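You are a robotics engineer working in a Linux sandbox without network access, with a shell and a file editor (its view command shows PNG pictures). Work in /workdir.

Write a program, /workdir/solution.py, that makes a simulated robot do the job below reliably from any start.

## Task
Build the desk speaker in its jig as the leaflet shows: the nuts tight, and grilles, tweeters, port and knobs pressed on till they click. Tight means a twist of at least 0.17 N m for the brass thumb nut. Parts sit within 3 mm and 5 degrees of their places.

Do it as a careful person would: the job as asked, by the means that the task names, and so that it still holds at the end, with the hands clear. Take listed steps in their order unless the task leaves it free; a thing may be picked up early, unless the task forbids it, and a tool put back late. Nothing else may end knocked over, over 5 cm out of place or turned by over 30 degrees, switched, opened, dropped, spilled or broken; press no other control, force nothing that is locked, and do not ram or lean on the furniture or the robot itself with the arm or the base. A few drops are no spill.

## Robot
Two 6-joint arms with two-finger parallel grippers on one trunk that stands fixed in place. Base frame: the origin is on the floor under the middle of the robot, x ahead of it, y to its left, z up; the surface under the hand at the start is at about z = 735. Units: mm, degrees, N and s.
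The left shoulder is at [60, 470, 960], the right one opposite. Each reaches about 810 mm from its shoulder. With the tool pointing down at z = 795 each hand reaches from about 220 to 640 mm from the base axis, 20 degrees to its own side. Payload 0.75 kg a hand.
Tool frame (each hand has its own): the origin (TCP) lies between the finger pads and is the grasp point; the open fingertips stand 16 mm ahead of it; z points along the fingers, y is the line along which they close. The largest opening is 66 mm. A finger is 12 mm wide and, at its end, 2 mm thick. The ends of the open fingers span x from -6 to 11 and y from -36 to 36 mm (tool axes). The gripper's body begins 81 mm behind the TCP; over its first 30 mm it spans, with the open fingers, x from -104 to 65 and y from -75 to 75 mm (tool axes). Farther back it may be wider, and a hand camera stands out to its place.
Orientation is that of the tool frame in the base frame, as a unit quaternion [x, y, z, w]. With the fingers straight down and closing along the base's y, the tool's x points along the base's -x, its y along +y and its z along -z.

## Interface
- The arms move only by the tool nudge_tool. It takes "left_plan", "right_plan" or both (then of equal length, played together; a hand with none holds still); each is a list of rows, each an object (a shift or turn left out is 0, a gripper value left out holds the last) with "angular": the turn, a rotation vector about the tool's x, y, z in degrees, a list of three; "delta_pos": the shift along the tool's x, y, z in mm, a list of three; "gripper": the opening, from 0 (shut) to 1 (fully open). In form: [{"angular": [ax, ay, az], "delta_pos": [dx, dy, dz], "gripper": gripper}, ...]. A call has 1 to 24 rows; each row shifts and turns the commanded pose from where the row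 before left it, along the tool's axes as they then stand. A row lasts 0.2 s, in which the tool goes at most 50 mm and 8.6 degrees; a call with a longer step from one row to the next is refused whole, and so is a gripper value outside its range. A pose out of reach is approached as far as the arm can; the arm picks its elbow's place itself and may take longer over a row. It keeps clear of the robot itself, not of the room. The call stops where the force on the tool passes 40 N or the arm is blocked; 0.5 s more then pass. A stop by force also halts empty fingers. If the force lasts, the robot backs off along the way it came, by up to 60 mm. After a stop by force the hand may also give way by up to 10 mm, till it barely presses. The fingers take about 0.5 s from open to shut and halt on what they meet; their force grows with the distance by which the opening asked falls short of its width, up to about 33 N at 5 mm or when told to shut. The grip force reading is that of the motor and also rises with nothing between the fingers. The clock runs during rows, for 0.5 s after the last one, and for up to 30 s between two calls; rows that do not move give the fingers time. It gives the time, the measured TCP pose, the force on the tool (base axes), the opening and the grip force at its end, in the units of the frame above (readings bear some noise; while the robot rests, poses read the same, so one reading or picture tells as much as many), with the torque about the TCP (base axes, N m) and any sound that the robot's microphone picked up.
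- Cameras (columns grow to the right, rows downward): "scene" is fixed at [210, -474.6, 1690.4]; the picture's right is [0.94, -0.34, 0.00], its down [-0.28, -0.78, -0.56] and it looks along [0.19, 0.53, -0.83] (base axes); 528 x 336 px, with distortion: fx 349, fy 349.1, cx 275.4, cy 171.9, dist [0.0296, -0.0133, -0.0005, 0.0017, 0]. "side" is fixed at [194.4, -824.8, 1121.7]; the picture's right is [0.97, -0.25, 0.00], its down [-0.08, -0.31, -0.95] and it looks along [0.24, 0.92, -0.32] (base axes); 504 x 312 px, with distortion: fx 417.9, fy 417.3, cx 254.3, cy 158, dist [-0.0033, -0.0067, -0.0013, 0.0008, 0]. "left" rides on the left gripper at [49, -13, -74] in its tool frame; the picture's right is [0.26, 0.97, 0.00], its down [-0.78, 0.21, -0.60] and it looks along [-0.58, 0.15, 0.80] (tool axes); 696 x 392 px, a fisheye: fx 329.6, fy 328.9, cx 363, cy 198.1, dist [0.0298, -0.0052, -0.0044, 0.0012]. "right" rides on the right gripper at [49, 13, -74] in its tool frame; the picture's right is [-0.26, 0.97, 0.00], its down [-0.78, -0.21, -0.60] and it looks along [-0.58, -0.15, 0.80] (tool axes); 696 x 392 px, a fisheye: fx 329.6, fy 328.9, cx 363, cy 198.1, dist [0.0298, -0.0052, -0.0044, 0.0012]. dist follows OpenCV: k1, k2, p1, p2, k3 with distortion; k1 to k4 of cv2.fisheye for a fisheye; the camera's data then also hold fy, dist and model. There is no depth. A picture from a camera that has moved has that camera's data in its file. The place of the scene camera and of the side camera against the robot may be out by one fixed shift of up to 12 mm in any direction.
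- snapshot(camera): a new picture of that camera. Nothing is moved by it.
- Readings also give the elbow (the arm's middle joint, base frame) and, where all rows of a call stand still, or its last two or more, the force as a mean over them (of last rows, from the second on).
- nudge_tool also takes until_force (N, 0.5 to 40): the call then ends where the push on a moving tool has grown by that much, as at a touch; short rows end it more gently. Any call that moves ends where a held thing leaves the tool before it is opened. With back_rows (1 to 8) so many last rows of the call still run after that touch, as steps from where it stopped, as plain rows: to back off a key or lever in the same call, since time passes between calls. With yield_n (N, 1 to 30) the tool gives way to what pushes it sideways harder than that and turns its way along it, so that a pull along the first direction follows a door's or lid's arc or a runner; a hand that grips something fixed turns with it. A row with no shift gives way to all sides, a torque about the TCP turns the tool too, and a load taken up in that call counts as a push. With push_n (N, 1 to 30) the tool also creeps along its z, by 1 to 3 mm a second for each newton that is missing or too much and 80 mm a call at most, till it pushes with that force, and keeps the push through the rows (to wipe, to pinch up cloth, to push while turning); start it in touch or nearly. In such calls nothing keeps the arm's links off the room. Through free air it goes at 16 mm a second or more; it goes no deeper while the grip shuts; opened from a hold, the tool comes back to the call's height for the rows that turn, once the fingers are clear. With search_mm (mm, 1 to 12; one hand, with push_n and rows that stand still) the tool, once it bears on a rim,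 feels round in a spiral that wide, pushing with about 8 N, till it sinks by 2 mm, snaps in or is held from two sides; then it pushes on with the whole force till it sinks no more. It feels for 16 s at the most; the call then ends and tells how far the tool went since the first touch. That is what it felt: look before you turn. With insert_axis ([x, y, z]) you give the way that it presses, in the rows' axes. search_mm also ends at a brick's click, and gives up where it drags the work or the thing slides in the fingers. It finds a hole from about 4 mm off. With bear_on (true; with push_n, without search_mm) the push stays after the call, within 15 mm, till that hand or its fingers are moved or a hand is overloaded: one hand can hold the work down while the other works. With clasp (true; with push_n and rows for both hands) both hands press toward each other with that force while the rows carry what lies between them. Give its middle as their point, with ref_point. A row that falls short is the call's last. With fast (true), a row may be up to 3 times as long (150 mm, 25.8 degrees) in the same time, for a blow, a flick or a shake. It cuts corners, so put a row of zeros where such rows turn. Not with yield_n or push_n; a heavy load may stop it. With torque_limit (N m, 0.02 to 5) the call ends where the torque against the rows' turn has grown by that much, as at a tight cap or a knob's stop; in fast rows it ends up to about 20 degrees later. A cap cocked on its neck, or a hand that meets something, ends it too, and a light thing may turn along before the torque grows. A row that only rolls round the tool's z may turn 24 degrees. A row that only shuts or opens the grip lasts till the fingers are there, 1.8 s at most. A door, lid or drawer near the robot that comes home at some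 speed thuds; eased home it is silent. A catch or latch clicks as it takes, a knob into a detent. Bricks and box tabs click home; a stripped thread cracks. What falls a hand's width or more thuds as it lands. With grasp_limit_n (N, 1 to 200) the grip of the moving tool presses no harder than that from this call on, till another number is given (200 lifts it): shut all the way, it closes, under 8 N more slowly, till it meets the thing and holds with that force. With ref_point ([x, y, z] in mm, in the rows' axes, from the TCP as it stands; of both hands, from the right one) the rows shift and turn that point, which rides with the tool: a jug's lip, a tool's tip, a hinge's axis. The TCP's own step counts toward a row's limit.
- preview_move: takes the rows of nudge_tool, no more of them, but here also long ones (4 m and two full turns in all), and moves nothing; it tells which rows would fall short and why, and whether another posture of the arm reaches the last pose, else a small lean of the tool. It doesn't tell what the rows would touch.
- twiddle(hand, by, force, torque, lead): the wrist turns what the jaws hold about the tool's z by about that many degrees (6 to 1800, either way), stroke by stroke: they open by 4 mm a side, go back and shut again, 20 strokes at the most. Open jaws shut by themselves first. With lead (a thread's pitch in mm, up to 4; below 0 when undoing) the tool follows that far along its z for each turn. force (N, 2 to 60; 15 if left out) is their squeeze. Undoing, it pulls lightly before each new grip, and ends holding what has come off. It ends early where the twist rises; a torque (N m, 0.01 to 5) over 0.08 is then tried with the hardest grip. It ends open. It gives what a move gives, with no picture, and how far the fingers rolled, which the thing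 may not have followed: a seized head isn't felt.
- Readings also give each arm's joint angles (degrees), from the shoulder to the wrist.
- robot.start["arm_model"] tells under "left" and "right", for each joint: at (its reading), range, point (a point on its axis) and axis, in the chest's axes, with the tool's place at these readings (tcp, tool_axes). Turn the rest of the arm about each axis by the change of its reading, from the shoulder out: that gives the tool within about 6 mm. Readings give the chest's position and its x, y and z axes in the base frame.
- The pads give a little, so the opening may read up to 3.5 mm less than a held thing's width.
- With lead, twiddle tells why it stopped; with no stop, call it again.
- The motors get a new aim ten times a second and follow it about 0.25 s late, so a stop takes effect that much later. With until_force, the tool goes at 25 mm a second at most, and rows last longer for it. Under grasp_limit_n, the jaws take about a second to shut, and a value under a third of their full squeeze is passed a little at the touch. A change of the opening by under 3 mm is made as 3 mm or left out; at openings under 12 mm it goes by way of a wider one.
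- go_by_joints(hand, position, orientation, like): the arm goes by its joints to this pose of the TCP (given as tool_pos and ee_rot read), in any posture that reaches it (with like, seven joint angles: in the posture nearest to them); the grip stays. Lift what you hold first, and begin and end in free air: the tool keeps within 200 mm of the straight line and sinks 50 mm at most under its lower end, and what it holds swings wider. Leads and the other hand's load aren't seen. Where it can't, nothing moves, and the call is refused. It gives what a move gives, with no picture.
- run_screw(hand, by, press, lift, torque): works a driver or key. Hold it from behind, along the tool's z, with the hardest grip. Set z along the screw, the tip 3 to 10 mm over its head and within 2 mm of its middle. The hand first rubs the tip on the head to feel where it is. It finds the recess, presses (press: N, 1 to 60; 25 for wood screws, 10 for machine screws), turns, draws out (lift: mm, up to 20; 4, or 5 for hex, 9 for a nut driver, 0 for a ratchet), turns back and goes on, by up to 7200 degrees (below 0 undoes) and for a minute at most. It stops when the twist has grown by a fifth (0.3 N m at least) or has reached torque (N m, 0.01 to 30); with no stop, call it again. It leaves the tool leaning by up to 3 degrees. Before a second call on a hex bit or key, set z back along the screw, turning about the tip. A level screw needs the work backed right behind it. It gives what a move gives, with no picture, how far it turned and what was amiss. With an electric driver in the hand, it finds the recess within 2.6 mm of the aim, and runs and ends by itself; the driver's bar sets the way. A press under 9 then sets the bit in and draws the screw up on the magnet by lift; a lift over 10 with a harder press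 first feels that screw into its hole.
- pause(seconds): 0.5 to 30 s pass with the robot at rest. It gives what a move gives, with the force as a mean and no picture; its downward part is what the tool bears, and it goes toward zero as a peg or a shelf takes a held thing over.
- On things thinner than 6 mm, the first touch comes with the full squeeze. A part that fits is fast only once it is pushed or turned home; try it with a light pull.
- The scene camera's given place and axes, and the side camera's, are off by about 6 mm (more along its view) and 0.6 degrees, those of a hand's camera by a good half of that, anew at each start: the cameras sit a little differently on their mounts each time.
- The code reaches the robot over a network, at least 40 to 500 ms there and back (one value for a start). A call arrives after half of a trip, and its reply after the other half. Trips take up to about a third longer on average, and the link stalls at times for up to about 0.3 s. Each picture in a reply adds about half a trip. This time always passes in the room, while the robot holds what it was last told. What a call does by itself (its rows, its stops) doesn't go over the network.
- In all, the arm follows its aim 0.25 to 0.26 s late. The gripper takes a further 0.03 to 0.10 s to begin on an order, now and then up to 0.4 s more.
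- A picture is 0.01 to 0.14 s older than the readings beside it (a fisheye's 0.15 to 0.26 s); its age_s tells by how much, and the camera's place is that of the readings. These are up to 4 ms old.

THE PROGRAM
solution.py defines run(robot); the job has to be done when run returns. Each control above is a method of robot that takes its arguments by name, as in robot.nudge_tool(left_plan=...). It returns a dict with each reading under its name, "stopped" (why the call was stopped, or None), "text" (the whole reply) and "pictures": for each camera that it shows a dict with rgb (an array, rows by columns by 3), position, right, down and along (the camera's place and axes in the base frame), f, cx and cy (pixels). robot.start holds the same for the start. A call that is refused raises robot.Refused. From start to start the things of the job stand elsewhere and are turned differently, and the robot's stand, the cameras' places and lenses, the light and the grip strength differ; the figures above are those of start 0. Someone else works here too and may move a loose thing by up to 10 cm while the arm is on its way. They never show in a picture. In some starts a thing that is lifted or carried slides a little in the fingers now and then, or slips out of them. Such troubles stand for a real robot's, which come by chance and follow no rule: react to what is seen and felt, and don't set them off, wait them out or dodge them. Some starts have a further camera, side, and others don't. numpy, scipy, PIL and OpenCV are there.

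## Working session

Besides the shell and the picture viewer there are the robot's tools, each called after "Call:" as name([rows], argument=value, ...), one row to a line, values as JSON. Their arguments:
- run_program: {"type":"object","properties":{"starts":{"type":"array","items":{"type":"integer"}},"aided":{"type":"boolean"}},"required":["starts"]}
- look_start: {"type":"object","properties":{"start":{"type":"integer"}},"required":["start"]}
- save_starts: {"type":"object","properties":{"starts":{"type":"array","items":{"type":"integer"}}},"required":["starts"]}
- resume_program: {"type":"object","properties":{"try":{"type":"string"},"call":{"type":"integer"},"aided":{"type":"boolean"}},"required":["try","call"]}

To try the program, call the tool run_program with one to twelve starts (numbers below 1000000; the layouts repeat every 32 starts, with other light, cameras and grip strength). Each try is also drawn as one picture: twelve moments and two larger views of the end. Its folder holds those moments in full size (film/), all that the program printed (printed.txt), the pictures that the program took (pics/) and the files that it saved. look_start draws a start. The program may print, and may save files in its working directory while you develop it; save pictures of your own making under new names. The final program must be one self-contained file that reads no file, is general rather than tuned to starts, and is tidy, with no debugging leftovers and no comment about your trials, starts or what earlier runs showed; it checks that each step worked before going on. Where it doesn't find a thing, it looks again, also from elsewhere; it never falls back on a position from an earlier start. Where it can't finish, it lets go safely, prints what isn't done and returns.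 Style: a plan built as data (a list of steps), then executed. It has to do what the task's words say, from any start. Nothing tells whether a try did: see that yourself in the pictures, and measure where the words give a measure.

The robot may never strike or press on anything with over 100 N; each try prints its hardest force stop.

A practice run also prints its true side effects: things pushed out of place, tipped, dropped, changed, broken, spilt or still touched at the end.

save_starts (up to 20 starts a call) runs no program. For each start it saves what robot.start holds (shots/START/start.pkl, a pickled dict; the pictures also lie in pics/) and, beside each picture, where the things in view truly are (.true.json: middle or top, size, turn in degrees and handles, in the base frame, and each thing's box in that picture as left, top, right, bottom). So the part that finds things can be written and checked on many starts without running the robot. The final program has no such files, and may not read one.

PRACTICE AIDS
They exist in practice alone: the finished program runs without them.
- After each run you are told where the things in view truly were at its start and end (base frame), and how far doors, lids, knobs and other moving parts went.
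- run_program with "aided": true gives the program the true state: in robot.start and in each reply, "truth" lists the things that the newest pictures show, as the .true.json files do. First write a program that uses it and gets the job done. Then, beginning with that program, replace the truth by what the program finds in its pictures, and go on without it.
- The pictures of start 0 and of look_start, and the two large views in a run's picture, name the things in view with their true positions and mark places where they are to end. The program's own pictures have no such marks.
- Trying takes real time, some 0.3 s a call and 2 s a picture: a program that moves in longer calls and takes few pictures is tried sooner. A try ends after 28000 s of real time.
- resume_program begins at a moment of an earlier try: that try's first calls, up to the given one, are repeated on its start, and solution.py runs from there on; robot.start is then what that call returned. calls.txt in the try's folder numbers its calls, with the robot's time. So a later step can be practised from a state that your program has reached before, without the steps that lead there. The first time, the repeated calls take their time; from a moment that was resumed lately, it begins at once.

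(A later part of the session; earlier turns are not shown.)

```bash
cd /workdir/src; cat a_base.py d_models.py h_bench.py
```

```text
from contextlib import suppress
from functools import cache
from itertools import product

import cv2
import numpy as np
from scipy.spatial.transform import Rotation

cv2.setNumThreads(1)

# ---------------------------------------------------------------------------------------------
# Poses: 4 x 4 matrices, millimetres and degrees
# ---------------------------------------------------------------------------------------------

UP = np.array([0.0, 0.0, 1.0])
TABLE = 735.0


def rot_y(angle):
    c, s = np.cos(np.radians(angle)), np.sin(np.radians(angle))
    return np.array([[c, 0, s], [0, 1, 0], [-s, 0, c]])


def rot_z(angle):
    c, s = np.cos(np.radians(angle)), np.sin(np.radians(angle))
    return np.array([[c, -s, 0], [s, c, 0], [0, 0, 1]])


def rot(vector):
    return cv2.Rodrigues(np.radians(np.asarray(vector, float)))[0]


def rotvec(R):
    return Rotation.from_matrix(R).as_rotvec(degrees=True)


def pose(p=(0, 0, 0), R=None):
    T = np.eye(4)
    T[:3, 3] = p
    if R is not None:
        T[:3, :3] = R
    return T


def upright(x, y, z, yaw=0.0):
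    return pose((x, y, z), rot_z(yaw))


def inv(T):
    return pose(-T[:3, :3].T @ T[:3, 3], T[:3, :3].T)


def apply(T, points):
    return np.asarray(points, float) @ T[:3, :3].T + T[:3, 3]


def shifted(T, by):
    return pose(T[:3, 3] + by, T[:3, :3])


def lifted(T, height):
    return shifted(T, height * UP)


def turned(T, R, pivot):
    return pose(pivot + R @ (T[:3, 3] - pivot), R @ T[:3, :3])


def twisted(T, twist, pivot):
    """T turned by twist[3:] about the pivot, then shifted by twist[:3]."""
    return shifted(turned(T, rot(twist[3:]), pivot), twist[:3])


def twist_between(A, B, pivot):
    """The twist about the pivot that takes A to B."""
    D = B @ inv(A)
    return np.r_[apply(D, pivot) - pivot, rotvec(D[:3, :3])]


def yaw_of(T):
    return np.degrees(np.arctan2(T[1, 0] - T[0, 1], T[0, 0] + T[1, 1]))


def levelled(T):
    return upright(*T[:3, 3], yaw_of(T))


def tilt_of(T):
    return np.degrees(np.arccos(np.clip(T[2, 2], -1, 1)))


def wrap(angle, period=360.0):
    return (angle + period / 2) % period - period / 2


def unit(v):
    return v / np.maximum(np.linalg.norm(v, axis=-1, keepdims=True), 1e-12)


def distance(A, B):
    """The level distance between two poses."""
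    return float(np.linalg.norm(A[:2, 3] - B[:2, 3]))


# ---------------------------------------------------------------------------------------------
# The kit. Each part's origin is the middle of its underside, its axes are the cabinet's when fitted
# ---------------------------------------------------------------------------------------------

GREY, PLY, WALNUT, SHADOW = (165, 165, 162), (235, 190, 130), (125, 85, 55), (45, 35, 25)
BLACK, BRASS, SILVER, WHITE = (35, 33, 32), (215, 165, 45), (215, 215, 215), (235, 232, 222)
RED, GREEN, BLUE, FOAM = (200, 25, 28), (20, 125, 55), (15, 100, 200), (215, 200, 105)
STEEL = (150, 155, 147)

CABINET_FOOT = TABLE - 0.7
FLOOR, RIM, FACE, STUD_TOP, SHAFT_TOP = 8.8, 69.7, 78.7, 87.0, 89.8
END_WALL = 135.5
SIGNS = (1, -1)
STUDS = [(-50, 120), (50, 120), (-50, -120), (50, -120)]


def cabinet_solids():
    solids = [box((-61, 61), (-131, 131), (0, FLOOR), (200, 160, 110), False)]
    solids += [cylinder(x, y, (RIM, STUD_TOP), 5, SILVER) for x, y in STUDS]
    for s in SIGNS:
        solids += [box((s * 61, s * 70), (-140, 140), (0, RIM), WALNUT),
                   box((-61, 61), (s * 131, s * 140), (0, RIM), WALNUT),
                   box((s * 60.99, s * 61), (-131, 131), (FLOOR, FLOOR + 0.01), WALNUT),
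                   box((-61, 61), (s * 130.99, s * 131), (FLOOR, FLOOR + 0.01), WALNUT),
                   cylinder(16, s * 21, (FLOOR, 17.7), 4, (170, 115, 20)),
                   box((-48.2, -3.8), (s * 33.9, s * 36.7), (FLOOR, 16.3), BLACK),
                   box((-48.2, -45.4), (s * 14.4, s * 36.7), (FLOOR, 16.3), BLACK),
                   box((-6.6, -3.8), (s * 14.4, s * 36.7), (FLOOR, 16.3), BLACK)]
        for u in SIGNS:
            solids += [box((u * 39.3, u * 61), (s * 109.3, s * 131), (FLOOR, RIM), PLY)]
            solids += [box((u * 55.1, u * 61), (s * 42 + k * 3.4, s * 42 + k * 8.5), (FLOOR, 66.9), PLY)
                       for k in SIGNS]
    return solids


def baffle_solids(z=0.0):
    holes = [(-26, 0, 28)] + [(x, y, 6.3) for x, y in STUDS]
    for s in SIGNS:
        holes += [(-18, s * 78, 42), (38, s * 78, 24), (39, s * 16, 9)]
    return [box((-70, 70), (-140, 140), (z, z + 9), (245, 195, 125))] + [
        spot(x, y, z + 9, diameter, SHADOW) for x, y, diameter in holes]


def closed_cabinet_solids():
    return [box((-70, 70), (-140, 140), (0, RIM), WALNUT), *baffle_solids(RIM),
            *[cylinder(x, y, (FACE, STUD_TOP), 5, SILVER) for x, y in STUDS],
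            *[cylinder(39, s * 16, (FACE, SHAFT_TOP - 1), 6, STEEL) for s in SIGNS]]


def amplifier_solids():
    solids = [box(span(0, 44.4), span(0, 56.8), (0, 1.6), GREEN), box((-19.1, -5.1), span(0, 21.6), (1.6, 20.5), BLACK)]
    for s in SIGNS:
        solids += [box(span(8, 17.3), span(s * 16, 15.3), (1.6, 24.55), (60, 130, 85), False),
                   box(span(8, 17.3), span(s * 16, 15.3), (24.55, 24.6), WHITE),
                   cylinder(8, s * 16, (24.6, 78.5), 6, STEEL), spot(8, s * 16, 80.5, 4.2, WHITE),
                   spot(-15, s * 21, 1.6, 4.3, (75, 85, 72))]
    return solids


def pad_shape(width):
    return Cushion(78, width, 28, FOAM)


OUTWARD_PITCHES = (0, 8, 16, 20, 24, 28, 32, 40)
PITCHES = OUTWARD_PITCHES + (-10, -20, -30)


class Grip:
    """Where the fingertips go on a part, how the hand may be turned there, and what counts against it."""

    def __init__(self, point, width, yaws=(0,), pitches=PITCHES, cost=0.0):
        self.point, self.width, self.cost = np.array(point, float), width, cost
        self.turns = list(product(yaws, pitches))

    def tool(self, yaw, pitch):
        """The tool's pose in the part's axes, with the fingertips' lowest corner at the grip's height."""
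        R = pointing(yaw, pitch)
        return pose(self.point + TIP_HALF_WIDTH * abs(R[2, 0]) * UP - R @ TIP, R)


class Kind:
    """A sort of part.

    outline: the height and size of its plainest rim. period: the least turn that leaves it the same.
    foot: the height that it lies at in the kit. crisp: whether its edges tell how far away it is.
    rim: the opening at which the fingertips bear on its rim, to press it home."""

    def __init__(self, name, shape, outline, colour, period, grips,
                 foot=TABLE, weight=0.3, squeeze=200, crisp=True, rim=None):
        self.name, self.shape, self.colour = name, shape, np.array(colour, float)
        self.level, self.size, self.period, self.grips = outline[0], outline[1:], period, grips
        self.foot, self.weight, self.squeeze, self.crisp, self.rim = foot, weight, squeeze, crisp, rim
        self.round = len(self.size) == 1
        self.height = self.shape.high[2]
        self.radius = self.size[0] / 2 if self.round else float(np.hypot(*self.shape.high[:2]))
        self.middle = self.height / 2 * UP


def round_kind(name, solids, level, diameter, colour, grip_height, rim=None, plain=False):
    return Kind(name, Shape(solids, 1.5, plain), (level, diameter), colour, 15, [Grip((0, 0, grip_height), diameter)], rim=rim)


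CABINET = Kind("cabinet", Shape(cabinet_solids()), (RIM, 140, 280), (150, 110, 70), 180, [])
CLOSED_CABINET = Shape(closed_cabinet_solids())
# One finger goes into the port's hole, and the more it slants, the farther forward.
BAFFLE = Kind("baffle", Shape(baffle_solids()), (9, 140, 280), PLY, 360,
              [Grip((-53.8, s * pitch / 6, pitch / 20 - 1), 32.5, (s * 90,), (pitch,), 0.4 * max(0, pitch - 28))
               for s in SIGNS for pitch in (0, 8, 16, 24, 28, 32, 36)], foot=TABLE + 20, weight=2.0)
# By one of its shafts the amplifier can be held from any side on which the other is out of the fingers' way.
SHAFT_GRIPS = [Grip(rot_z(yaw) @ (3, 0, 0) + (8, s * 16, 63), 6, (yaw,), (26, 32, 38, 42, 46, 50), 8.0)
               for s in SIGNS for yaw in range(-90 * s - 105, -90 * s + 106, 15)]
AMPLIFIER = Kind("amplifier", Shape(amplifier_solids(), 2.0, plain=True), (1.6, 44.4, 56.8), (70, 125, 85), 360,
                 [Grip((8, 0, 12), 47.4, (0, 180)), Grip((4, 0, 17), 47.4, (0, 180), cost=0.8),
                  Grip((8, 0, 62), 38, (0, 180), cost=3.5), *SHAFT_GRIPS])
BATTERY = Kind("battery", Shape([box(span(0, 34.7), span(0, 63.2), (1, 18.3), BLUE),
                                 box(span(0, 16.4), span(0, 50.8), (18.3, 18.6), WHITE)], 2.0),
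               (17, 37, 66), (100, 150, 210), 180,
               [Grip((0, y, z), 37, (90,), cost=0.03 * abs(y) + 0.2 * (z - 9))
                for y in (0, 10, -10, 20, -20, 26, -26) for z in (9, 12)], weight=0.9)
# Held off its middle, a divider's near end shows to the camera.
DIVIDER = Kind("divider", Shape([box(span(0, 120), span(0, 4.9), (0, 60), PLY)], 2.0, plain=True),
               (60, 120.8, 6), PLY, 180,
               [Grip((-30, 0, z), 6, pitches=OUTWARD_PITCHES, cost=0.1 * (z - 35)) for z in (35, 43)],
               foot=TABLE + 5, crisp=False)
PAD = Kind("pad", pad_shape(45.5), (28, 78, 46), FOAM, 180,
           [Grip((x, 0, z), 44, pitches=[pitch for pitch in PITCHES if abs(x - 0.85 * pitch) <= 22],
                 cost=0.02 * abs(x) + 0.4 * (z - 18)) for x in (0, 7, -7, 14, -14) for z in (18, 21)],
           weight=0.0, squeeze=6, crisp=False)
NUT = round_kind("nut", [cylinder(0, 0, (0, 3), 10, BRASS, False), cylinder(0, 0, (3, 12.2), 24.5, BRASS),
                         spot(0, 0, 12.2, 6, (130, 100, 30))], 12.2, 24.5, BRASS, 3.0, plain=True)
DRIVER = round_kind("driver", [cylinder(0, 0, (0, 11), 32, BLACK), cylinder(0, 0, (11, 16), 33, BLACK, False),
                               cylinder(0, 0, (16, 21.6), 38, BLACK, False), cylinder(0, 0, (21.6, 29.1), 51.6, SILVER),
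                               spot(0, 0, 32.1, 42, SILVER)], 29.1, 51.6, SILVER, 22.0, plain=True)
GRILLE = round_kind("grille", [cylinder(0, 0, (0, 14.2), 58, (45, 45, 45))], 14.2, 58, (60, 60, 60), 5.0, rim=50)
TWEETER = round_kind("tweeter", [cylinder(0, 0, (0, 10.5), 23, BLACK), cylinder(0, 0, (10.5, 19), 32.3, SILVER),
                                 spot(0, 0, 19, 21.4, (70, 68, 68))], 19, 32.3, (130, 130, 130), 11.5, rim=27)
PORT = round_kind("port", [cylinder(0, 0, (0, 35.4), 27.4, BLACK), cylinder(0, 0, (35.4, 42.1), 39, (50, 48, 46)),
                           spot(0, 0, 42.1, 26.9, (12, 12, 12))], 42.1, 39, BLACK, 35.5, rim=31)
KNOB = round_kind("knob", [cylinder(0, 0, (0, 15.5), 20.2, RED)], 15.5, 20.2, RED, 5.0, rim=8)

RACK_SLOTS = (22, -22)
RACK = Shape([box(span(0, 84), (y + s * 3.5, y + s * 13), (-5, 18), WALNUT, False) for s in SIGNS for y in RACK_SLOTS])
FULL_RACK = Kind("divider rack", Shape(RACK.solids + [box(span(0, 120.8), span(y, 6), (0, 60), PLY) for y in RACK_SLOTS]),
                 (60, 120.8, 50), (150, 115, 70), 180, [], foot=DIVIDER.foot)
REST = Shape([box(span(0, 96), span(0, 94), (-20, -0.1), PLY)])
JIG = Shape([box((u * 41, u * 86), (s * 105, s * 161), (0, 17), PLY) for u in SIGNS for s in SIGNS])

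# ---------------------------------------------------------------------------------------------
# The hand, in tool axes
# ---------------------------------------------------------------------------------------------

MIRROR = {"left": 1, "right": -1}
FULL_OPENING = 66.0
TIP = np.array([4.5, 0.0, 15.0])
TIP_HALF_WIDTH = 5.0
PINCH = TIP - 6 * UP
# Sections through a finger: z, its two ends along x, and its two faces outward of the opening.
FINGER = [(14.3, (-0.5, 9.5), (0.0, 1.8)), (-38.0, (-19.0, 20.1), (4.8, 22.9)),
          (-50.0, (-23.5, 28.0), (5.0, 36.0)), (-81.0, (-34.0, 30.0), (6.0, 38.0))]
# The undersides of the left hand's body, its far bracket and its camera: two ends as x and z, and the span along y.
HAND_FACES = [((-32, -81), (34, -81), (-75, 75)), ((-32, -105), (-104, -98), (-25, 25)),
              ((34, -86), (57, -69), (-30, 1)), ((57, -69), (76, -85), (-30, 1))]


def finger_pieces(width):
    """The corners of the convex pieces of both fingers."""
    return [np.array([(x, s * (width / 2 + y), z) for z, xs, ys in pair for x in xs for y in ys])
            for s in SIGNS for pair in zip(FINGER, FINGER[1:])]


class FingerOutline:
    """The dark outline of the open fingers, as a hand's own camera sees it."""

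    def __init__(self, width):
        (z0, x0, y0), (z1, x1, y1) = FINGER[:2]
        lines = [((x1[0], y1[0], z1), (x0[0], y0[0], z0), 18), ((x0[0], y0[0], z0), (x0[1], y0[0], z0), 4),
                 ((x0[1], y0[1] * 0.7, z0), (x1[1], y1[1], z1), 22)]
        rows = []
        for s in SIGNS:
            for start, end, count in lines:
                start, end = ((np.add(p, (0, width / 2, 0))) * (1, s, 1) for p in (start, end))
                along = np.linspace(0, 1, count + 2)[1:-1, None]
                rows.append(np.c_[start + along * (end - start), np.tile(-s * unit(end - start), (count, 1))])
        self.rows = np.vstack(rows)

    def seen(self, view, T, others=(), most=None):
        return self.rows, unit(np.ones((len(self.rows), 3)))


@cache
def hand_points(side, width):
    """Points spread over the fingers and over the underside of the hand's body."""
    points = []
    for (z0, xs0, ys0), (z1, xs1, ys1) in zip(FINGER, FINGER[1:]):
        for s in np.linspace(0, 1, int((z0 - z1) / 3.5)):
            xs, ys = np.add(xs0, s * np.subtract(xs1, xs0)), np.add(ys0, s * np.subtract(ys1, ys0))
            points += [(x, sign * (width / 2 + y), z0 + s * (z1 - z0))
                       for x in np.linspace(*xs, 5) for y in ys for sign in SIGNS]
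    for start, end, ys in HAND_FACES:
        points += [(x, MIRROR[side] * y, z) for x, z in np.linspace(start, end, 7)
                   for y in np.linspace(*ys, 5 + (ys[1] - ys[0]) // 12)]
    return np.array(points)

# ---------------------------------------------------------------------------------------------
# The bench: what lies where
# ---------------------------------------------------------------------------------------------

CABINET_REGION = ((300, 700), (-250, 320))
KIT_REGION = ((-250, 170), (-545, 520))  # from the cabinet; another job's things lie beyond
STANDS_BEGIN, TRUNK_FRONT = 165.0, 185.0
# In the order in which they are looked for: how many the kit has, and the least quality of a sighting.
KIT = {BAFFLE: (1, 0.42), GRILLE: (2, 0.42), TWEETER: (2, 0.45), NUT: (4, 0.5), KNOB: (2, 0.45), BATTERY: (1, 0.3),
       PORT: (1, 0.52), DRIVER: (2, 0.45), AMPLIFIER: (1, 0.4), FULL_RACK: (1, 0.35), PAD: (2, 0.45)}


class Part:
    def __init__(self, kind, T):
        self.kind, self.T, self.fitted = kind, T, False


def covers(shape, T, point, margin):
    """Whether a point lies within a margin of a shape's footprint."""
    local = apply(inv(T), point)[:2]
    if not len(shape.boxes):
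        return np.linalg.norm(local) < shape.high[0] + margin
    return bool(np.all((local > shape.low[:2] - margin) & (local < shape.high[:2] + margin)))


def quality(view, kind, fit, others):
    like, in_sight = likeness(view, kind.shape, fit.T, others)
    return fit.share * like * min(1.0, in_sight / 0.6)


def sightings(view, kind, region, others, foot=None, taken=()):
    """The poses at which a picture shows a part of this kind, each with its quality."""
    def free(T):
        return not any(covers(shape, U, T[:3, 3], 0.6 * min(kind.size) / 2) for shape, U in taken)

    found = []
    for _, T in candidates(view, kind, region, kind.foot if foot is None else foot, free=free):
        leeway = [5, 5, 1.5, 0.3, 0.3, 0.01 if kind.round else 6]
        fits = [view.search(kind.shape, U, leeway, None, 20, others) if kind.shape.plain
                else view.fit(kind.shape, U, leeway, None, others, (4, 3, 2))
                for U in (T @ upright(0, 0, 0, yaw) for yaw in range(0, kind.period, 90))]
        found.append(max(((quality(view, kind, fit, others), fit.T) for fit in fits), key=lambda pair: pair[0]))
    return found


def best_places(found, least, apart):
    """Joins the sightings of one thing. Those that several pictures agree on come first."""
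    places = []
    for score, T in sorted(found, key=lambda pair: -pair[0]):
        twin = next((place for place in places if distance(place[1], T) < apart), None)
        if twin is not None:
            twin[0].append(score)
        elif score > least:
            places.append(([score], T))
    places.sort(key=lambda place: -place[0][0] - 0.3 * sum(place[0][1:2]))
    trace("places", [(np.round(scores[:3], 2).tolist(), T[:2, 3].round().tolist()) for scores, T in places])
    return [T for _, T in places]


class Bench:
    def __init__(self, calibration):
        self.calibration, self.parts, self.fixtures, self.host = calibration, [], [], CABINET.shape
        self.awkward = []  # the tool's poses at which the step in hand has failed

    @property
    def cabinet(self):
        return self.calibration.cabinet()

    def loose(self, kind):
        return [part for part in self.parts if part.kind is kind and not part.fitted]

    def lacking(self):
        return [kind for kind, (count, _) in KIT.items()
                if len(self.loose(DIVIDER if kind is FULL_RACK else kind)) < count]

    def others(self, *without):
        """The parts as pairs of shape and pose."""
        return [(part.kind.shape, part.T) for part in self.parts if part not in without]

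    def things(self, *without):
        return [(self.host, self.cabinet), *self.others(*without)]

    def mark_fitted(self, part, seat):
        """Once the baffle is on, it and what it covers count as the cabinet."""
        part.fitted, part.T = True, self.cabinet @ seat
        if part.kind is BAFFLE:
            self.host, self.parts = CLOSED_CABINET, [part for part in self.parts if not part.fitted]

    def foreseen(self, part, plan):
        """The bench as it will be when a part's turn comes, if it is the last of its kind."""
        bench = Bench(self.calibration)
        bench.fixtures, bench.parts = self.fixtures, [Part(other.kind, other.T) for other in self.parts if other is not part]
        for step in plan:
            if bench.loose(step.kind):
                bench.mark_fitted(bench.loose(step.kind)[0], step.seat)
            elif step.kind is part.kind:
                break
        return bench

    def region(self):
        return np.array(KIT_REGION) + self.cabinet[:2, 3:]

    def find_cabinet(self, views):
        fits = [(view.search(CABINET.shape, T, [12, 12, 12, 4, 4, 4], view.eye, 16), view) for view in views
                for _, T in candidates(view, CABINET, CABINET_REGION, yaws=np.arange(-30, 31, 3), most=3)]
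        fit, view = max(fits, key=lambda pair: pair[0].share * min(pair[0].count, 400), default=(Fit(None), None))
        trace("cabinet", fit.share, fit.count)
        if fit.share < 0.62 or fit.count < 200:
            return False
        self.calibration.x[24:] = *fit.T[:2, 3], yaw_of(fit.T)
        self.calibration.learn(view.side, view.q, inv(view.T) @ fit.T, fit.information)
        return True

    def calibrate(self, views):
        """Learns the arms' errors from where the empty cabinet shows in the pictures."""
        for view in sorted(views, key=lambda view: np.linalg.norm(view.eye - self.cabinet[:3, 3])):
            view.recalibrate(self.calibration)
            fit = view.search(CABINET.shape, self.cabinet, [12, 12, 12, 4, 4, 4], view.eye, 50)
            trace("calibrate", view.side, fit.share, fit.count, twist_between(self.cabinet, fit.T, view.eye))
            if fit.share > 0.55 and fit.count > 100:
                self.calibration.learn(view.side, view.q, inv(view.T) @ fit.T, fit.information)

    def find_parts(self, views):
        """Adds the parts that are still lacking, as far as the pictures show them."""
        for view in views:
            view.recalibrate(self.calibration)
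        for kind in self.lacking():
            least = KIT[kind][1]
            region, things = self.region(), self.things()
            if kind.foot > TABLE or kind is PAD:
                region[0, 1] -= 45
            found = [pair for view in views for pair in sightings(view, kind, region, things, taken=things + self.fixtures)]
            trace("kind", kind.name)
            for T in best_places(found, least, max(14, 0.4 * min(kind.size))):
                if kind in self.lacking() and not any(
                        covers(kind.shape, part.T, T[:3, 3], 12) for part in self.loose(kind)):
                    self.add(kind, upright(*T[:2, 3], kind.foot, yaw_of(T)))

    def find_stray(self, view, kind, near):
        """Gives the part that the picture shows about a place: on the table, on its stand, or in or on the cabinet."""
        things, region = self.things(), near[:2, None] + (-150, 150)
        found = [pair for foot in {TABLE, kind.foot}
                 for pair in sightings(view, kind, region, things, foot, things + self.fixtures * (foot == TABLE))]
        inner = CABINET_FOOT + (FACE if self.host is CLOSED_CABINET else FLOOR)
        found += [(score, T) for score, T in sightings(view, kind, region, things, inner, things[1:])
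                  if covers(self.host, self.cabinet, T[:3, 3], 0)]
        places = best_places(found, KIT.get(kind, KIT[FULL_RACK])[1], 14)
        if not places:
            return None
        self.parts.append(Part(kind, levelled(places[0])))
        return self.parts[-1]

    def add(self, kind, T):
        if kind is FULL_RACK:
            self.fixtures.append((RACK, T))
            self.parts += [Part(DIVIDER, T @ pose((0, y, 0))) for y in RACK_SLOTS]
        else:
            self.fixtures += [(REST, T)] if kind is BAFFLE else []
            self.parts.append(Part(kind, T))

    def relief(self, *without):
        return Relief(self.things(*without) + self.fixtures + [(JIG, self.cabinet)], self.cabinet[0, 3] + STANDS_BEGIN)


class Relief:
    """A map of the heights of the things on the bench, as they are and grown by some margins."""

    CORNER, CELLS = np.array([100, -800]), (750, 1600)
    MARGINS, PENALTIES = (0, 2, 5, 11), np.array([20.0, 3.0, 1.2, 0.5])
    DEEPEST = 8.0  # the hand is somewhat slimmer than its points

    def __init__(self, things, stands):
        self.stands = stands
        heights = np.full(self.CELLS[::-1], TABLE - 1, np.float32)
        tops = [(apply(T, size[5] * UP)[2], self._outline(kind, size, T))
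                for shape, T in things for kind, size, _, _ in shape.solids]
        for top, outline in sorted(tops, key=lambda pair: pair[0]):
            cv2.fillConvexPoly(heights, np.rint(16 * (outline - self.CORNER)).astype(np.int32), float(top), shift=4)
        self.heights = np.array([cv2.dilate(heights, cv2.getStructuringElement(cv2.MORPH_ELLIPSE, (2 * m + 1,) * 2))
                                 for m in self.MARGINS])

    @staticmethod
    def _outline(kind, size, T):
        if kind == "box":
            return apply(T, size[[[0, 1, 5], [3, 1, 5], [3, 4, 5], [0, 4, 5]]])[:, :2]
        angle = np.linspace(0, 2 * np.pi, 20, False)
        return apply(T, size[[0, 1, 5]] + size[3] * np.c_[np.cos(angle), np.sin(angle), 0 * angle])[:, :2]

    def depths(self, points):
        """How far the points lie below the surface at the most, for each margin."""
        cells = np.clip(np.rint(points[:, :2] - self.CORNER).astype(int), 0, np.array(self.CELLS) - 1)
        return (self.heights[:, cells[:, 1], cells[:, 0]] - points[:, 2]).max(1)

    def top_under(self, point):
        """The height of the highest thing within a hand's breadth of a point."""
        return float(self.depths(point * (1, 1, 0) + np.array([(x, y, 0) for x in (-40, 0, 40) for y in (-40, 0, 40)]))[-1])

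    def overreach(self, points):
        """How far the points reach into where the leaflet and the other stands may be."""
        high = points[points[:, 2] > TABLE + 30]
        return (high[:, 0] - self.stands - np.minimum(0.3 * (high[:, 2] - TABLE), 35)).max(initial=0)

    def penalty(self, points):
        """What it counts against a pose that its points come near things, the stands or the trunk."""
        depths, near = self.depths(points), 0.08 * max(0, TRUNK_FRONT - points[:, 0].min())
        if depths[0] > self.DEEPEST:
            return np.inf
        return self.PENALTIES @ np.clip(depths / 8, 0, 5) ** 0.5 + 0.15 * self.overreach(points) + near
```

```bash
cd /workdir/src; cat i_plan.py i_sweep.py e_kin.py
```

```text
# ---------------------------------------------------------------------------------------------
# Choosing how to hold a part, and by which way it gets to its place
# ---------------------------------------------------------------------------------------------

PICK_SLACK, RELEASE_SLACK = 11.0, 6.0
RELAY_COST, HOPELESS = 5.0, 40.0
LONGEST_STROKE = 240
BACKED_OFF = pose((15, 0, -70))


class Slant:
    """A turn of a part about its lowest corner, with a shift that keeps that corner off the walls till it is so deep.

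    righting: row by row, the shares of the turn and of the shift, and a swing to the side in degrees."""

    def __init__(self, corner, turn, shift, depth=0.0, righting=()):
        self.corner, self.turn, self.shift = (np.array(vector, float) for vector in (corner, turn, shift))
        self.depth, self.righting = depth, righting

    def pose(self, turn=1.0, shift=1.0, swing=0.0):
        return shifted(turned(pose(), rot_z(swing) @ rot(turn * self.turn), self.corner), shift * self.shift)


SQUARE = Slant((0, 0, 0), (0, 0, 0), (0, 0, 0))


class Step:
    """A part and its seat in the cabinet's axes.

    entry: how far over the seat it may first touch. finish: how it is fixed there.
    release: how it lies in the seat when it is let go. slant: how it is held to get one corner in first.
    hover: where it is held for the first look, from its first touch. stop: another seat to change grip in.
    slack: how far aside of the seat it may show at the end."""

    def __init__(self, kind, seat, entry=0.0, finish="set_down", release=SQUARE, slant=SQUARE, hover=(0, 0, 9),
                 stop=None, slack=4.5):
        self.kind, self.entry, self.finish, self.slant, self.slack = kind, entry, finish, slant, slack
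        self.seat, self.hover = pose(seat) if np.ndim(seat) == 1 else seat, np.array(hover, float)
        self.release = self.seat @ release.pose()
        self.stop = stop and Step(kind, stop, entry, finish, release, slant, hover)

    def approach(self, cabinet):
        return shifted(cabinet @ self.release @ self.slant.pose(), self.entry * UP + self.hover)


class Hold:
    """A hand on a part. G is the tool's pose in the part's axes; stroke is how far it can turn the part in its seat."""

    def __init__(self, side, grip, turn):
        self.side, self.grip, self.pitch, self.stroke = side, grip, turn[1], 0
        self.G = self.planned = grip.tool(*turn)
        self.cost = grip.cost + 0.05 * max(self.pitch, -2 * self.pitch)


class Leg:
    """One carry, to a step's seat. At each end the part counts as turned within its symmetry as the hold needs."""

    def __init__(self, cost, hold=None, step=None, first_turn=None, last_turn=None):
        self.cost, self.hold, self.step, self.first_turn, self.last_turn = cost, hold, step, first_turn, last_turn


def posture_cost(side, T, longest, lowest):
    """What it counts against a pose that the arm is near its limits there."""
    spare = longest - stretch(side, T)
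    if spare < 2:
        return np.inf
    _, lift, elbow, roll, bend, spin = joints_of(side, T)
    if lift > lowest or elbow > 165 or abs(roll) > 115 or not 24 < bend < 118 or abs(spin) > 158:
        return np.inf
    return max(0, 16 - spare) / 6 + max(0, lift - lowest + 5) / 3 + max(0, 50 - bend) / 12 + (spin / 110) ** 2


def shortlist(table):
    """The two cheapest holds for each arm and pitch, the cheapest first."""
    holds = []
    for hold in sorted(table, key=lambda hold: table[hold][0]):
        if sum((other.side, other.pitch) == (hold.side, hold.pitch) for other in holds) < 2:
            holds.append(hold)
    return holds


class Planner:
    """Its tables give, for each hold that works at a place, the cost and the part's best turn for it."""

    def __init__(self, bench, part):
        self.bench, self.part, self.kind, self.relief = bench, part, part.kind, bench.relief(part)
        self.limits = {side: (bench.calibration.longest(side), bench.calibration.lowest(side)) for side in SIDES}
        self.turns = [upright(0, 0, 0, -yaw) for yaw in range(0, 360, self.kind.period)]
        self.holds = [Hold(side, grip, turn) for side in SIDES for grip in self.kind.grips for turn in grip.turns]

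    def cost(self, hold, T, approach, slack, bound=np.inf):
        side, grasp = hold.side, T @ hold.G
        cost = posture_cost(side, approach @ hold.G, *self.limits[side]) + hold.cost
        if cost >= bound or any(np.isinf(posture_cost(side, U, *self.limits[side])) for U in (grasp, grasp @ BACKED_OFF)):
            return np.inf
        for failed in self.bench.awkward:
            twist = twist_between(failed, grasp, failed[:3, 3])
            cost += 4 * np.exp(-np.sum(np.square(twist / (60, 60, 60, 20, 20, 20))))
        return cost + self.relief.penalty(apply(grasp, hand_points(side, min(FULL_OPENING, hold.grip.width + slack))))

    def table(self, holds, T, approach, slack):
        table = {}
        for hold in holds:
            for turn in self.turns:
                bound = table.get(hold, (np.inf,))[0]
                cost = self.cost(hold, T @ turn, approach @ turn, slack, bound)
                if cost < bound:
                    table[hold] = cost, turn
        return table

    def taking(self, holds, T):
        return self.table(holds, T, lifted(T, self.kind.height + 10), PICK_SLACK)

    def hardship(self, T):
        """The cost of the easiest way to take the part from a pose."""
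        return min([HOPELESS] + [cost for cost, _ in self.taking(self.holds, T).values()])

    def giving(self, holds, step):
        cabinet = self.bench.cabinet
        if step.finish == "sweep":
            return self.sweeping(holds, [cabinet @ step.along(share, -3) for share in np.linspace(0, 1, 20)])
        if step.finish == "screw_on":
            return self.turning(holds, cabinet @ step.release, step.approach(cabinet))
        return self.table(holds, cabinet @ step.release, step.approach(cabinet), RELEASE_SLACK)

    def sweeping(self, holds, poses):
        """A sweep costs as much as its worst pose."""
        table = self.table(holds, poses[0], lifted(poses[0], RIM), 0)
        return {hold: (max([cost] + [self.cost(hold, T, T, 0) for T in poses]), turn) for hold, (cost, turn) in table.items()}

    def turning(self, holds, T, approach):
        """For a nut, the best turn is the one from which the hand can go on clockwise the farthest."""
        table = {}
        for hold in holds:
            costs = [self.cost(hold, T @ turn, approach @ turn, PICK_SLACK) for turn in self.turns] * 2
            spins = [joints_of(hold.side, T @ turn @ hold.G)[5] for turn in self.turns] * 2
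            for first, turn in enumerate(self.turns):
                for last in range(first + 1, first + LONGEST_STROKE // self.kind.period + 1):
                    if abs(spins[last] - spins[last - 1]) > 60:
                        break
                    stroke = (last - first) * self.kind.period
                    cost = max(costs[first:last + 1]) + 500 / stroke
                    if cost < table.get(hold, (np.inf,))[0]:
                        table[hold], hold.stroke = (cost, turn), stroke
        return table

    def stops(self, step):
        """Where the part may be put down for a while: a free seat, or a free place on the table between the arms."""
        cabinet = self.bench.cabinet
        seats = [stop for stop in [step.stop]
                 if stop and all(distance(part.T, cabinet @ stop.seat) > 20 for part in self.bench.parts)]
        if self.kind.foot > TABLE:
            return seats
        angle = np.linspace(0, 2 * np.pi, 24, False)
        disc = np.vstack([r * np.c_[np.cos(angle), np.sin(angle), 0 * angle]
                          for r in np.linspace(0, self.kind.radius, 5)])
        spots = [upright(cabinet[0, 3] - back, aside, TABLE) for aside in sorted(range(-200, 201, 20), key=abs)
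                 for back in (190, 165, 140, 115)]
        chosen = []
        for T in spots:
            if all(distance(T, U) > 30 for U in chosen) and self.relief.depths(apply(T, disc))[-1] < 0:
                chosen.append(T)
        return seats + [Step(self.kind, inv(cabinet) @ T @ upright(0, 0, 0, yaw), hover=(0, 0, 14))
                        for T in chosen[:12] for yaw in range(0, self.kind.period, 30)]

    def first_leg(self, step):
        """The first carry of the best way to a step's seat, straight or by a stop where the grip is changed."""
        taking, giving = self.taking(self.holds, self.part.T), self.giving(self.holds, step)
        best = min((Leg(taking[hold][0] + giving[hold][0], hold, step, taking[hold][1], giving[hold][1])
                    for hold in taking if hold in giving), key=lambda leg: leg.cost, default=Leg(np.inf))
        first, second = shortlist(taking), shortlist(giving)
        if first and second and best.cost > taking[first[0]][0] + giving[second[0]][0] + RELAY_COST:
            for stop in self.stops(step):
                again = self.taking(second, self.bench.cabinet @ stop.seat)
                onward = RELAY_COST + min((again[hold][0] + giving[hold][0] for hold in again), default=np.inf)
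                for hold, (cost, turn) in self.giving(first, stop).items():
                    if taking[hold][0] + cost + onward < best.cost:
                        best = Leg(taking[hold][0] + cost + onward, hold, stop, taking[hold][1], turn)
        return best if best.cost < np.inf else Leg(np.inf)


# ---------------------------------------------------------------------------------------------
# Behind the cabinet the fingers can't get down to the table, but the amplifier, held by a shaft, can
# ---------------------------------------------------------------------------------------------

LANE = (92.0, 154.0)  # between the jig and the stands, in the cabinet's axes
LANE_END = 195.0
SWEEP_GAP, SWEEP_HEIGHT = 10.0, 3.5
HARD_TO_TAKE = 8.0


def footprint(kind, T):
    """The middle of a part and its half sizes along the level axes."""
    half = np.full(2, kind.radius) if kind.round else np.abs(T[:2, :2]) @ kind.size / 2
    return T[:2, 3], half


class Sweep(Step):
    """A push along the lane, one way or the other, with one of the amplifier's edges leading.

    loads: the parts that it takes along, each with the pose that it should end at."""

    def __init__(self, bench, target, way, yaw):
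        places = {part: footprint(part.kind, inv(bench.cabinet) @ part.T) for part in bench.parts}
        (x, y), (_, reach) = places[target]
        _, (breadth, depth) = footprint(AMPLIFIER, upright(0, 0, 0, yaw))
        x, front = np.clip(x, LANE[0] + breadth, LANE[1] - breadth), way * y - reach - SWEEP_GAP
        super().__init__(AMPLIFIER, upright(x, way * (front - depth), TABLE - CABINET_FOOT, yaw), finish="sweep", hover=(0, 0, 40))
        self.way, self.length = way, 0.0
        leads = self.line_up({part: (middle * (1, way) - (x, front), half) for part, (middle, half) in places.items()
                              if part.kind.foot == TABLE and part.kind is not AMPLIFIER}, breadth)
        relief = bench.relief(*leads)
        outline = np.array([(a, b, SWEEP_HEIGHT) for a in np.linspace(-1, 1, 25) * breadth for b in np.linspace(-1, 1, 25) * depth])
        for length in np.arange(0, LANE_END - front - reach, 3.0):
            noses = [(places[part][0][0] + s * places[part][1][0], way * (front + length + lead + places[part][1][1] + 5), 8)
                     for part, (lead, ahead) in leads.items() if length + lead > ahead for s in np.linspace(-0.7, 0.7, 15)]
            points = np.vstack([outline + (x, way * (front - depth + length), 0), *noses])
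            if relief.depths(apply(bench.cabinet, points))[0] > 0:
                break
            self.length = length
        self.loads = {part: shifted(part.T, (self.length + lead - ahead) * way * bench.cabinet[:3, 1])
                      for part, (lead, ahead) in leads.items() if self.length + lead > ahead}

    @staticmethod
    def line_up(places, breadth):
        """For each part that lies in the way, how far it will run ahead of the edge, and how far ahead it lies now."""
        leads = {}
        for part, ((x, ahead), (_, reach)) in sorted(places.items(), key=lambda item: item[1][0][1]):
            if abs(x) < breadth - 5 and reach < ahead:
                behind = [lead + np.sqrt(max(0, (reach + places[other][1][1]) ** 2 - (x - places[other][0][0]) ** 2))
                          for other, (lead, _) in leads.items()]
                leads[part] = max([reach] + behind), ahead
        return leads

    def along(self, share, height=0.0):
        return shifted(self.seat, np.array([0, self.way * share * self.length, height]))


def best_sweep(bench, plan):
    """The sweep that does most for the parts that will be hard to take, or None."""
    @cache
    def planner(part):
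        return Planner(bench.foreseen(part, plan), part)

    @cache
    def gain(part, x, y):
        return planner(part).hardship(part.T) - planner(part).hardship(pose((x, y, TABLE), part.T[:3, :3]))

    local = {part: apply(inv(bench.cabinet), part.T[:3, 3]) for part in bench.parts if part.kind is not AMPLIFIER}
    stranded = [part for part, (x, y, _) in local.items() if LANE[0] < x and abs(y) < LANE_END
                and planner(part).hardship(part.T) > HARD_TO_TAKE]
    options = []
    for part, way, yaw, amplifier in product(stranded, SIGNS, range(0, 360, 90), bench.loose(AMPLIFIER)):
        sweep = Sweep(bench, part, way, yaw)
        worth = sum(gain(load, *T[:2, 3].round()) - 3 for load, T in sweep.loads.items())
        if worth > 0:
            options.append((Planner(bench, amplifier).first_leg(sweep).cost - worth, sweep))
        trace("option", part.kind.name, way, yaw, sweep.length, len(sweep.loads), worth, options[-1][0] + worth if worth > 0 else None)
    cost, sweep = min(options, key=lambda option: option[0], default=(np.inf, None))
    return sweep if cost < np.inf else None

# ---------------------------------------------------------------------------------------------
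# The arms' geometry, and what the cameras teach about where the hands truly are
# ---------------------------------------------------------------------------------------------

SIDES = ("left", "right")
SHOULDER = {"left": np.array([60.0, 470.0, 960.0]), "right": np.array([60.0, -470.0, 960.0])}
UPPER_ARM, FOREARM, HAND = np.array([59.55, 0.0, 300.0]), 300.0, 199.7
LONGEST_STRETCH, STRAIGHTEST_ELBOW, LOWEST_SHOULDER = 603.5, 26.0, 68.6
JOINT_SIGNS = {"left": np.array([-1, 1, 1, -1, 1, -1]), "right": np.ones(6)}
FINGERS_DOWN = np.diag([-1.0, 1.0, -1.0])


def pointing(yaw=0.0, pitch=0.0):
    """Fingers down, pitched away from the camera's side."""
    return rot_z(yaw) @ rot_y(-pitch) @ FINGERS_DOWN


def chain(side, q):
    """A point on each joint's axis, the axes, and the tool's pose."""
    waist = rot_z(q[0])
    upper = waist @ rot_y(q[1])
    fore = upper @ rot_y(q[2])
    rolled = fore @ rot_z(q[3])
    bent = rolled @ rot_y(q[4])
    elbow = SHOULDER[side] + upper @ UPPER_ARM
    wrist = elbow + FOREARM * fore[:, 2]
    points = np.array([SHOULDER[side], SHOULDER[side], elbow, wrist, wrist, wrist])
    axes = np.array([UP, waist[:, 1], waist[:, 1], fore[:, 2], rolled[:, 1], bent[:, 2]])
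    return points, axes, pose(wrist + HAND * bent[:, 2], bent @ rot_z(q[5]))


def wrist_of(T):
    return T[:3, 3] - HAND * T[:3, 2]


def stretch(side, T):
    return float(np.linalg.norm(wrist_of(T) - SHOULDER[side]))


def joints_of(side, T, longest=605.7):
    """The six joint angles that give the pose, or come nearest to it."""
    w = wrist_of(T) - SHOULDER[side]
    upper, crook = np.linalg.norm(UPPER_ARM), np.arctan2(UPPER_ARM[0], UPPER_ARM[2])
    cosine = (min(w @ w, longest ** 2) - upper ** 2 - FOREARM ** 2) / (2 * upper * FOREARM)
    bend = np.arccos(np.clip(cosine, -1, 1))
    lift = np.arctan2(np.hypot(w[0], w[1]), w[2]) - np.arctan2(FOREARM * np.sin(bend), upper + FOREARM * cosine)
    arm = np.degrees([np.arctan2(w[1], w[0]), lift - crook, bend + crook])
    M = (rot_z(arm[0]) @ rot_y(arm[1] + arm[2])).T @ T[:3, :3]
    hand = np.arctan2(M[1, 2], M[0, 2]), np.arccos(np.clip(M[2, 2], -1, 1)), np.arctan2(M[2, 1], -M[2, 0])
    return np.r_[arm, np.degrees(hand)]


def jacobian(side, q, point):
    """How a point of the hand shifts (mm) and turns (degrees) for a degree of each joint."""
    points, axes, _ = chain(side, q)
    return np.vstack([np.radians(np.cross(axes, point - points)).T, axes.T])


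def blended_joints(side, angles, T):
    """The joint angles that best agree with their own coarse readings and with the tool's read pose."""
    q = np.array(angles, float)[[0, 1, 3, 4, 5, 6]] * JOINT_SIGNS[side]
    tool = chain(side, q)[2]
    weights = 1 / np.array([0.06, 0.06, 0.06, 0.06, 0.06, 0.06])
    J = jacobian(side, q, tool[:3, 3]) * weights[:, None]
    return q + np.linalg.solve(J.T @ J + np.eye(6) / 0.035 ** 2, J.T @ (twist_between(tool, T, tool[:3, 3]) * weights))


def weight_torques(side, q):
    """The torque (N m) of the arm's own weight about each joint."""
    points, axes, tool = chain(side, q)
    centres = np.array([(points[1] + 2 * points[2]) / 3, (points[2] + points[3]) / 2, apply(tool, (-15, 0, -115))])
    masses = np.array([0.8, 0.75, 0.9]) * (np.array([1, 2, 5]) >= np.arange(6)[:, None])
    arms = masses @ centres - masses.sum(1)[:, None] * points
    return 0.00981 * (arms[:, 0] * axes[:, 1] - arms[:, 1] * axes[:, 0])


def picture_pose(picture):
    axes = np.array([picture["right"], picture["down"], picture["along"]], float).T
    return pose(picture["position"], Rotation.from_matrix(axes).as_matrix())


class Calibration:
    """A Kalman filter over each arm's joint offsets, its sag, its camera's turn, and the cabinet's place."""

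    ARM_GUESS = [0, 0, 0, 0, 0, 0, 0, 0, -0.3, 0, -0.15, 0]
    ARM_DOUBT = [2.0, 1.5, 2.0, 2.0, 2.0, 2.0, 0.12, 0.2, 0.5, 0.3, 0.3, 0.3]
    MISFIT = np.diag(np.square([0.7, 0.7, 0.7, 0.15, 0.15, 0.15]))
    USUAL_TORQUES = np.array([7.5, 3.5, 0.15])

    def __init__(self):
        self.x = np.r_[self.ARM_GUESS * 2, 0.0, 0.0, 0.0]
        self.P = np.diag(np.square(self.ARM_DOUBT * 2 + [30.0, 30.0, 5.0]))
        self.mount = {}

    def _own(self, side, x=None):
        return (self.x if x is None else x)[12 * SIDES.index(side):][:12]

    def _errors(self, side, q, x=None):
        own = self._own(side, x)
        errors = own[:6].copy()
        errors[[1, 2, 4]] += own[6:9] * (weight_torques(side, q)[[1, 2, 4]] - self.USUAL_TORQUES)
        return errors

    def tool(self, side, q, x=None):
        """The true pose of the tool when the joints read q."""
        return chain(side, q + self._errors(side, q, x))[2]

    def camera(self, side, q, x=None):
        return self.tool(side, q, x) @ turned(self.mount[side], rot(self._own(side, x)[9:]), TIP)

    def joints(self, side, T):
        """What the joints read when the tool is truly at T."""
        true = joints_of(side, T, LONGEST_STRETCH)
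        return true - self._errors(side, true - self._errors(side, true))

    def longest(self, side):
        """How far the wrist truly is from the shoulder at the straightest that the elbow goes."""
        return stretch(side, chain(side, np.array([0, 0, STRAIGHTEST_ELBOW + self._own(side)[2], 0, 0, 0]))[2])

    def lowest(self, side):
        """How far the shoulder truly goes down, in degrees."""
        return LOWEST_SHOULDER + self._own(side)[1]

    def cabinet(self, x=None):
        x = self.x if x is None else x
        return upright(x[24], x[25], CABINET_FOOT, x[26])

    def _sighting(self, side, q, x, seen):
        camera = self.camera(side, q, x)
        return twist_between(self.cabinet(x), camera @ seen, camera[:3, 3])

    def _slopes(self, side, q, x, seen):
        now = self._sighting(side, q, x, seen)
        H = np.zeros((6, 27))
        for i in [*range(12 * SIDES.index(side), 12 * SIDES.index(side) + 12), 24, 25, 26]:
            H[:, i] = (self._sighting(side, q, x + 0.01 * np.eye(27)[i], seen) - now) * 100
        return now, H

    def doubt(self, side, q):
        """The covariance of where the cabinet shows, as a twist about the camera."""
        H = self._slopes(side, q, self.x, inv(self.camera(side, q)) @ self.cabinet())[1]
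        return H @ self.P @ H.T + self.MISFIT

    def learn(self, side, q, seen, information):
        """Takes in a sighting: the cabinet's pose in the camera's axes."""
        noise = np.linalg.inv(information + 1e-3 * np.eye(6)) + self.MISFIT
        x = self.x
        for _ in range(3):
            miss, H = self._slopes(side, q, x, seen)
            gain = self.P @ H.T @ np.linalg.inv(H @ self.P @ H.T + noise)
            x = self.x + gain @ (H @ (x - self.x) - miss)
        self.x, self.P = x, self.P - gain @ H @ self.P


def find_mount(pictures, given):
    """The camera's true pose in tool axes, from where the open fingers stay dark in its pictures."""
    view = View(dict(pictures[0], rgb=np.max([picture["rgb"] for picture in pictures], 0)), given)
    fingers, best = FingerOutline(FULL_OPENING), Fit(pose())
    for start in sorted(product(range(-12, 13, 3), repeat=3), key=np.linalg.norm)[:400]:
        fit = view.fit(fingers, pose(start), [3.5, 3.5, 3.5, 0.25, 0.25, 0.25], view.eye, (), (12, 8, 5, 3, 2), pose())
        best = max(best, fit, key=lambda fit: fit.share)
        if best.share > 0.97:
            break
    trace("mount", best.share, twist_between(given, inv(best.T) @ given, TIP))
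    return inv(best.T) @ given
```

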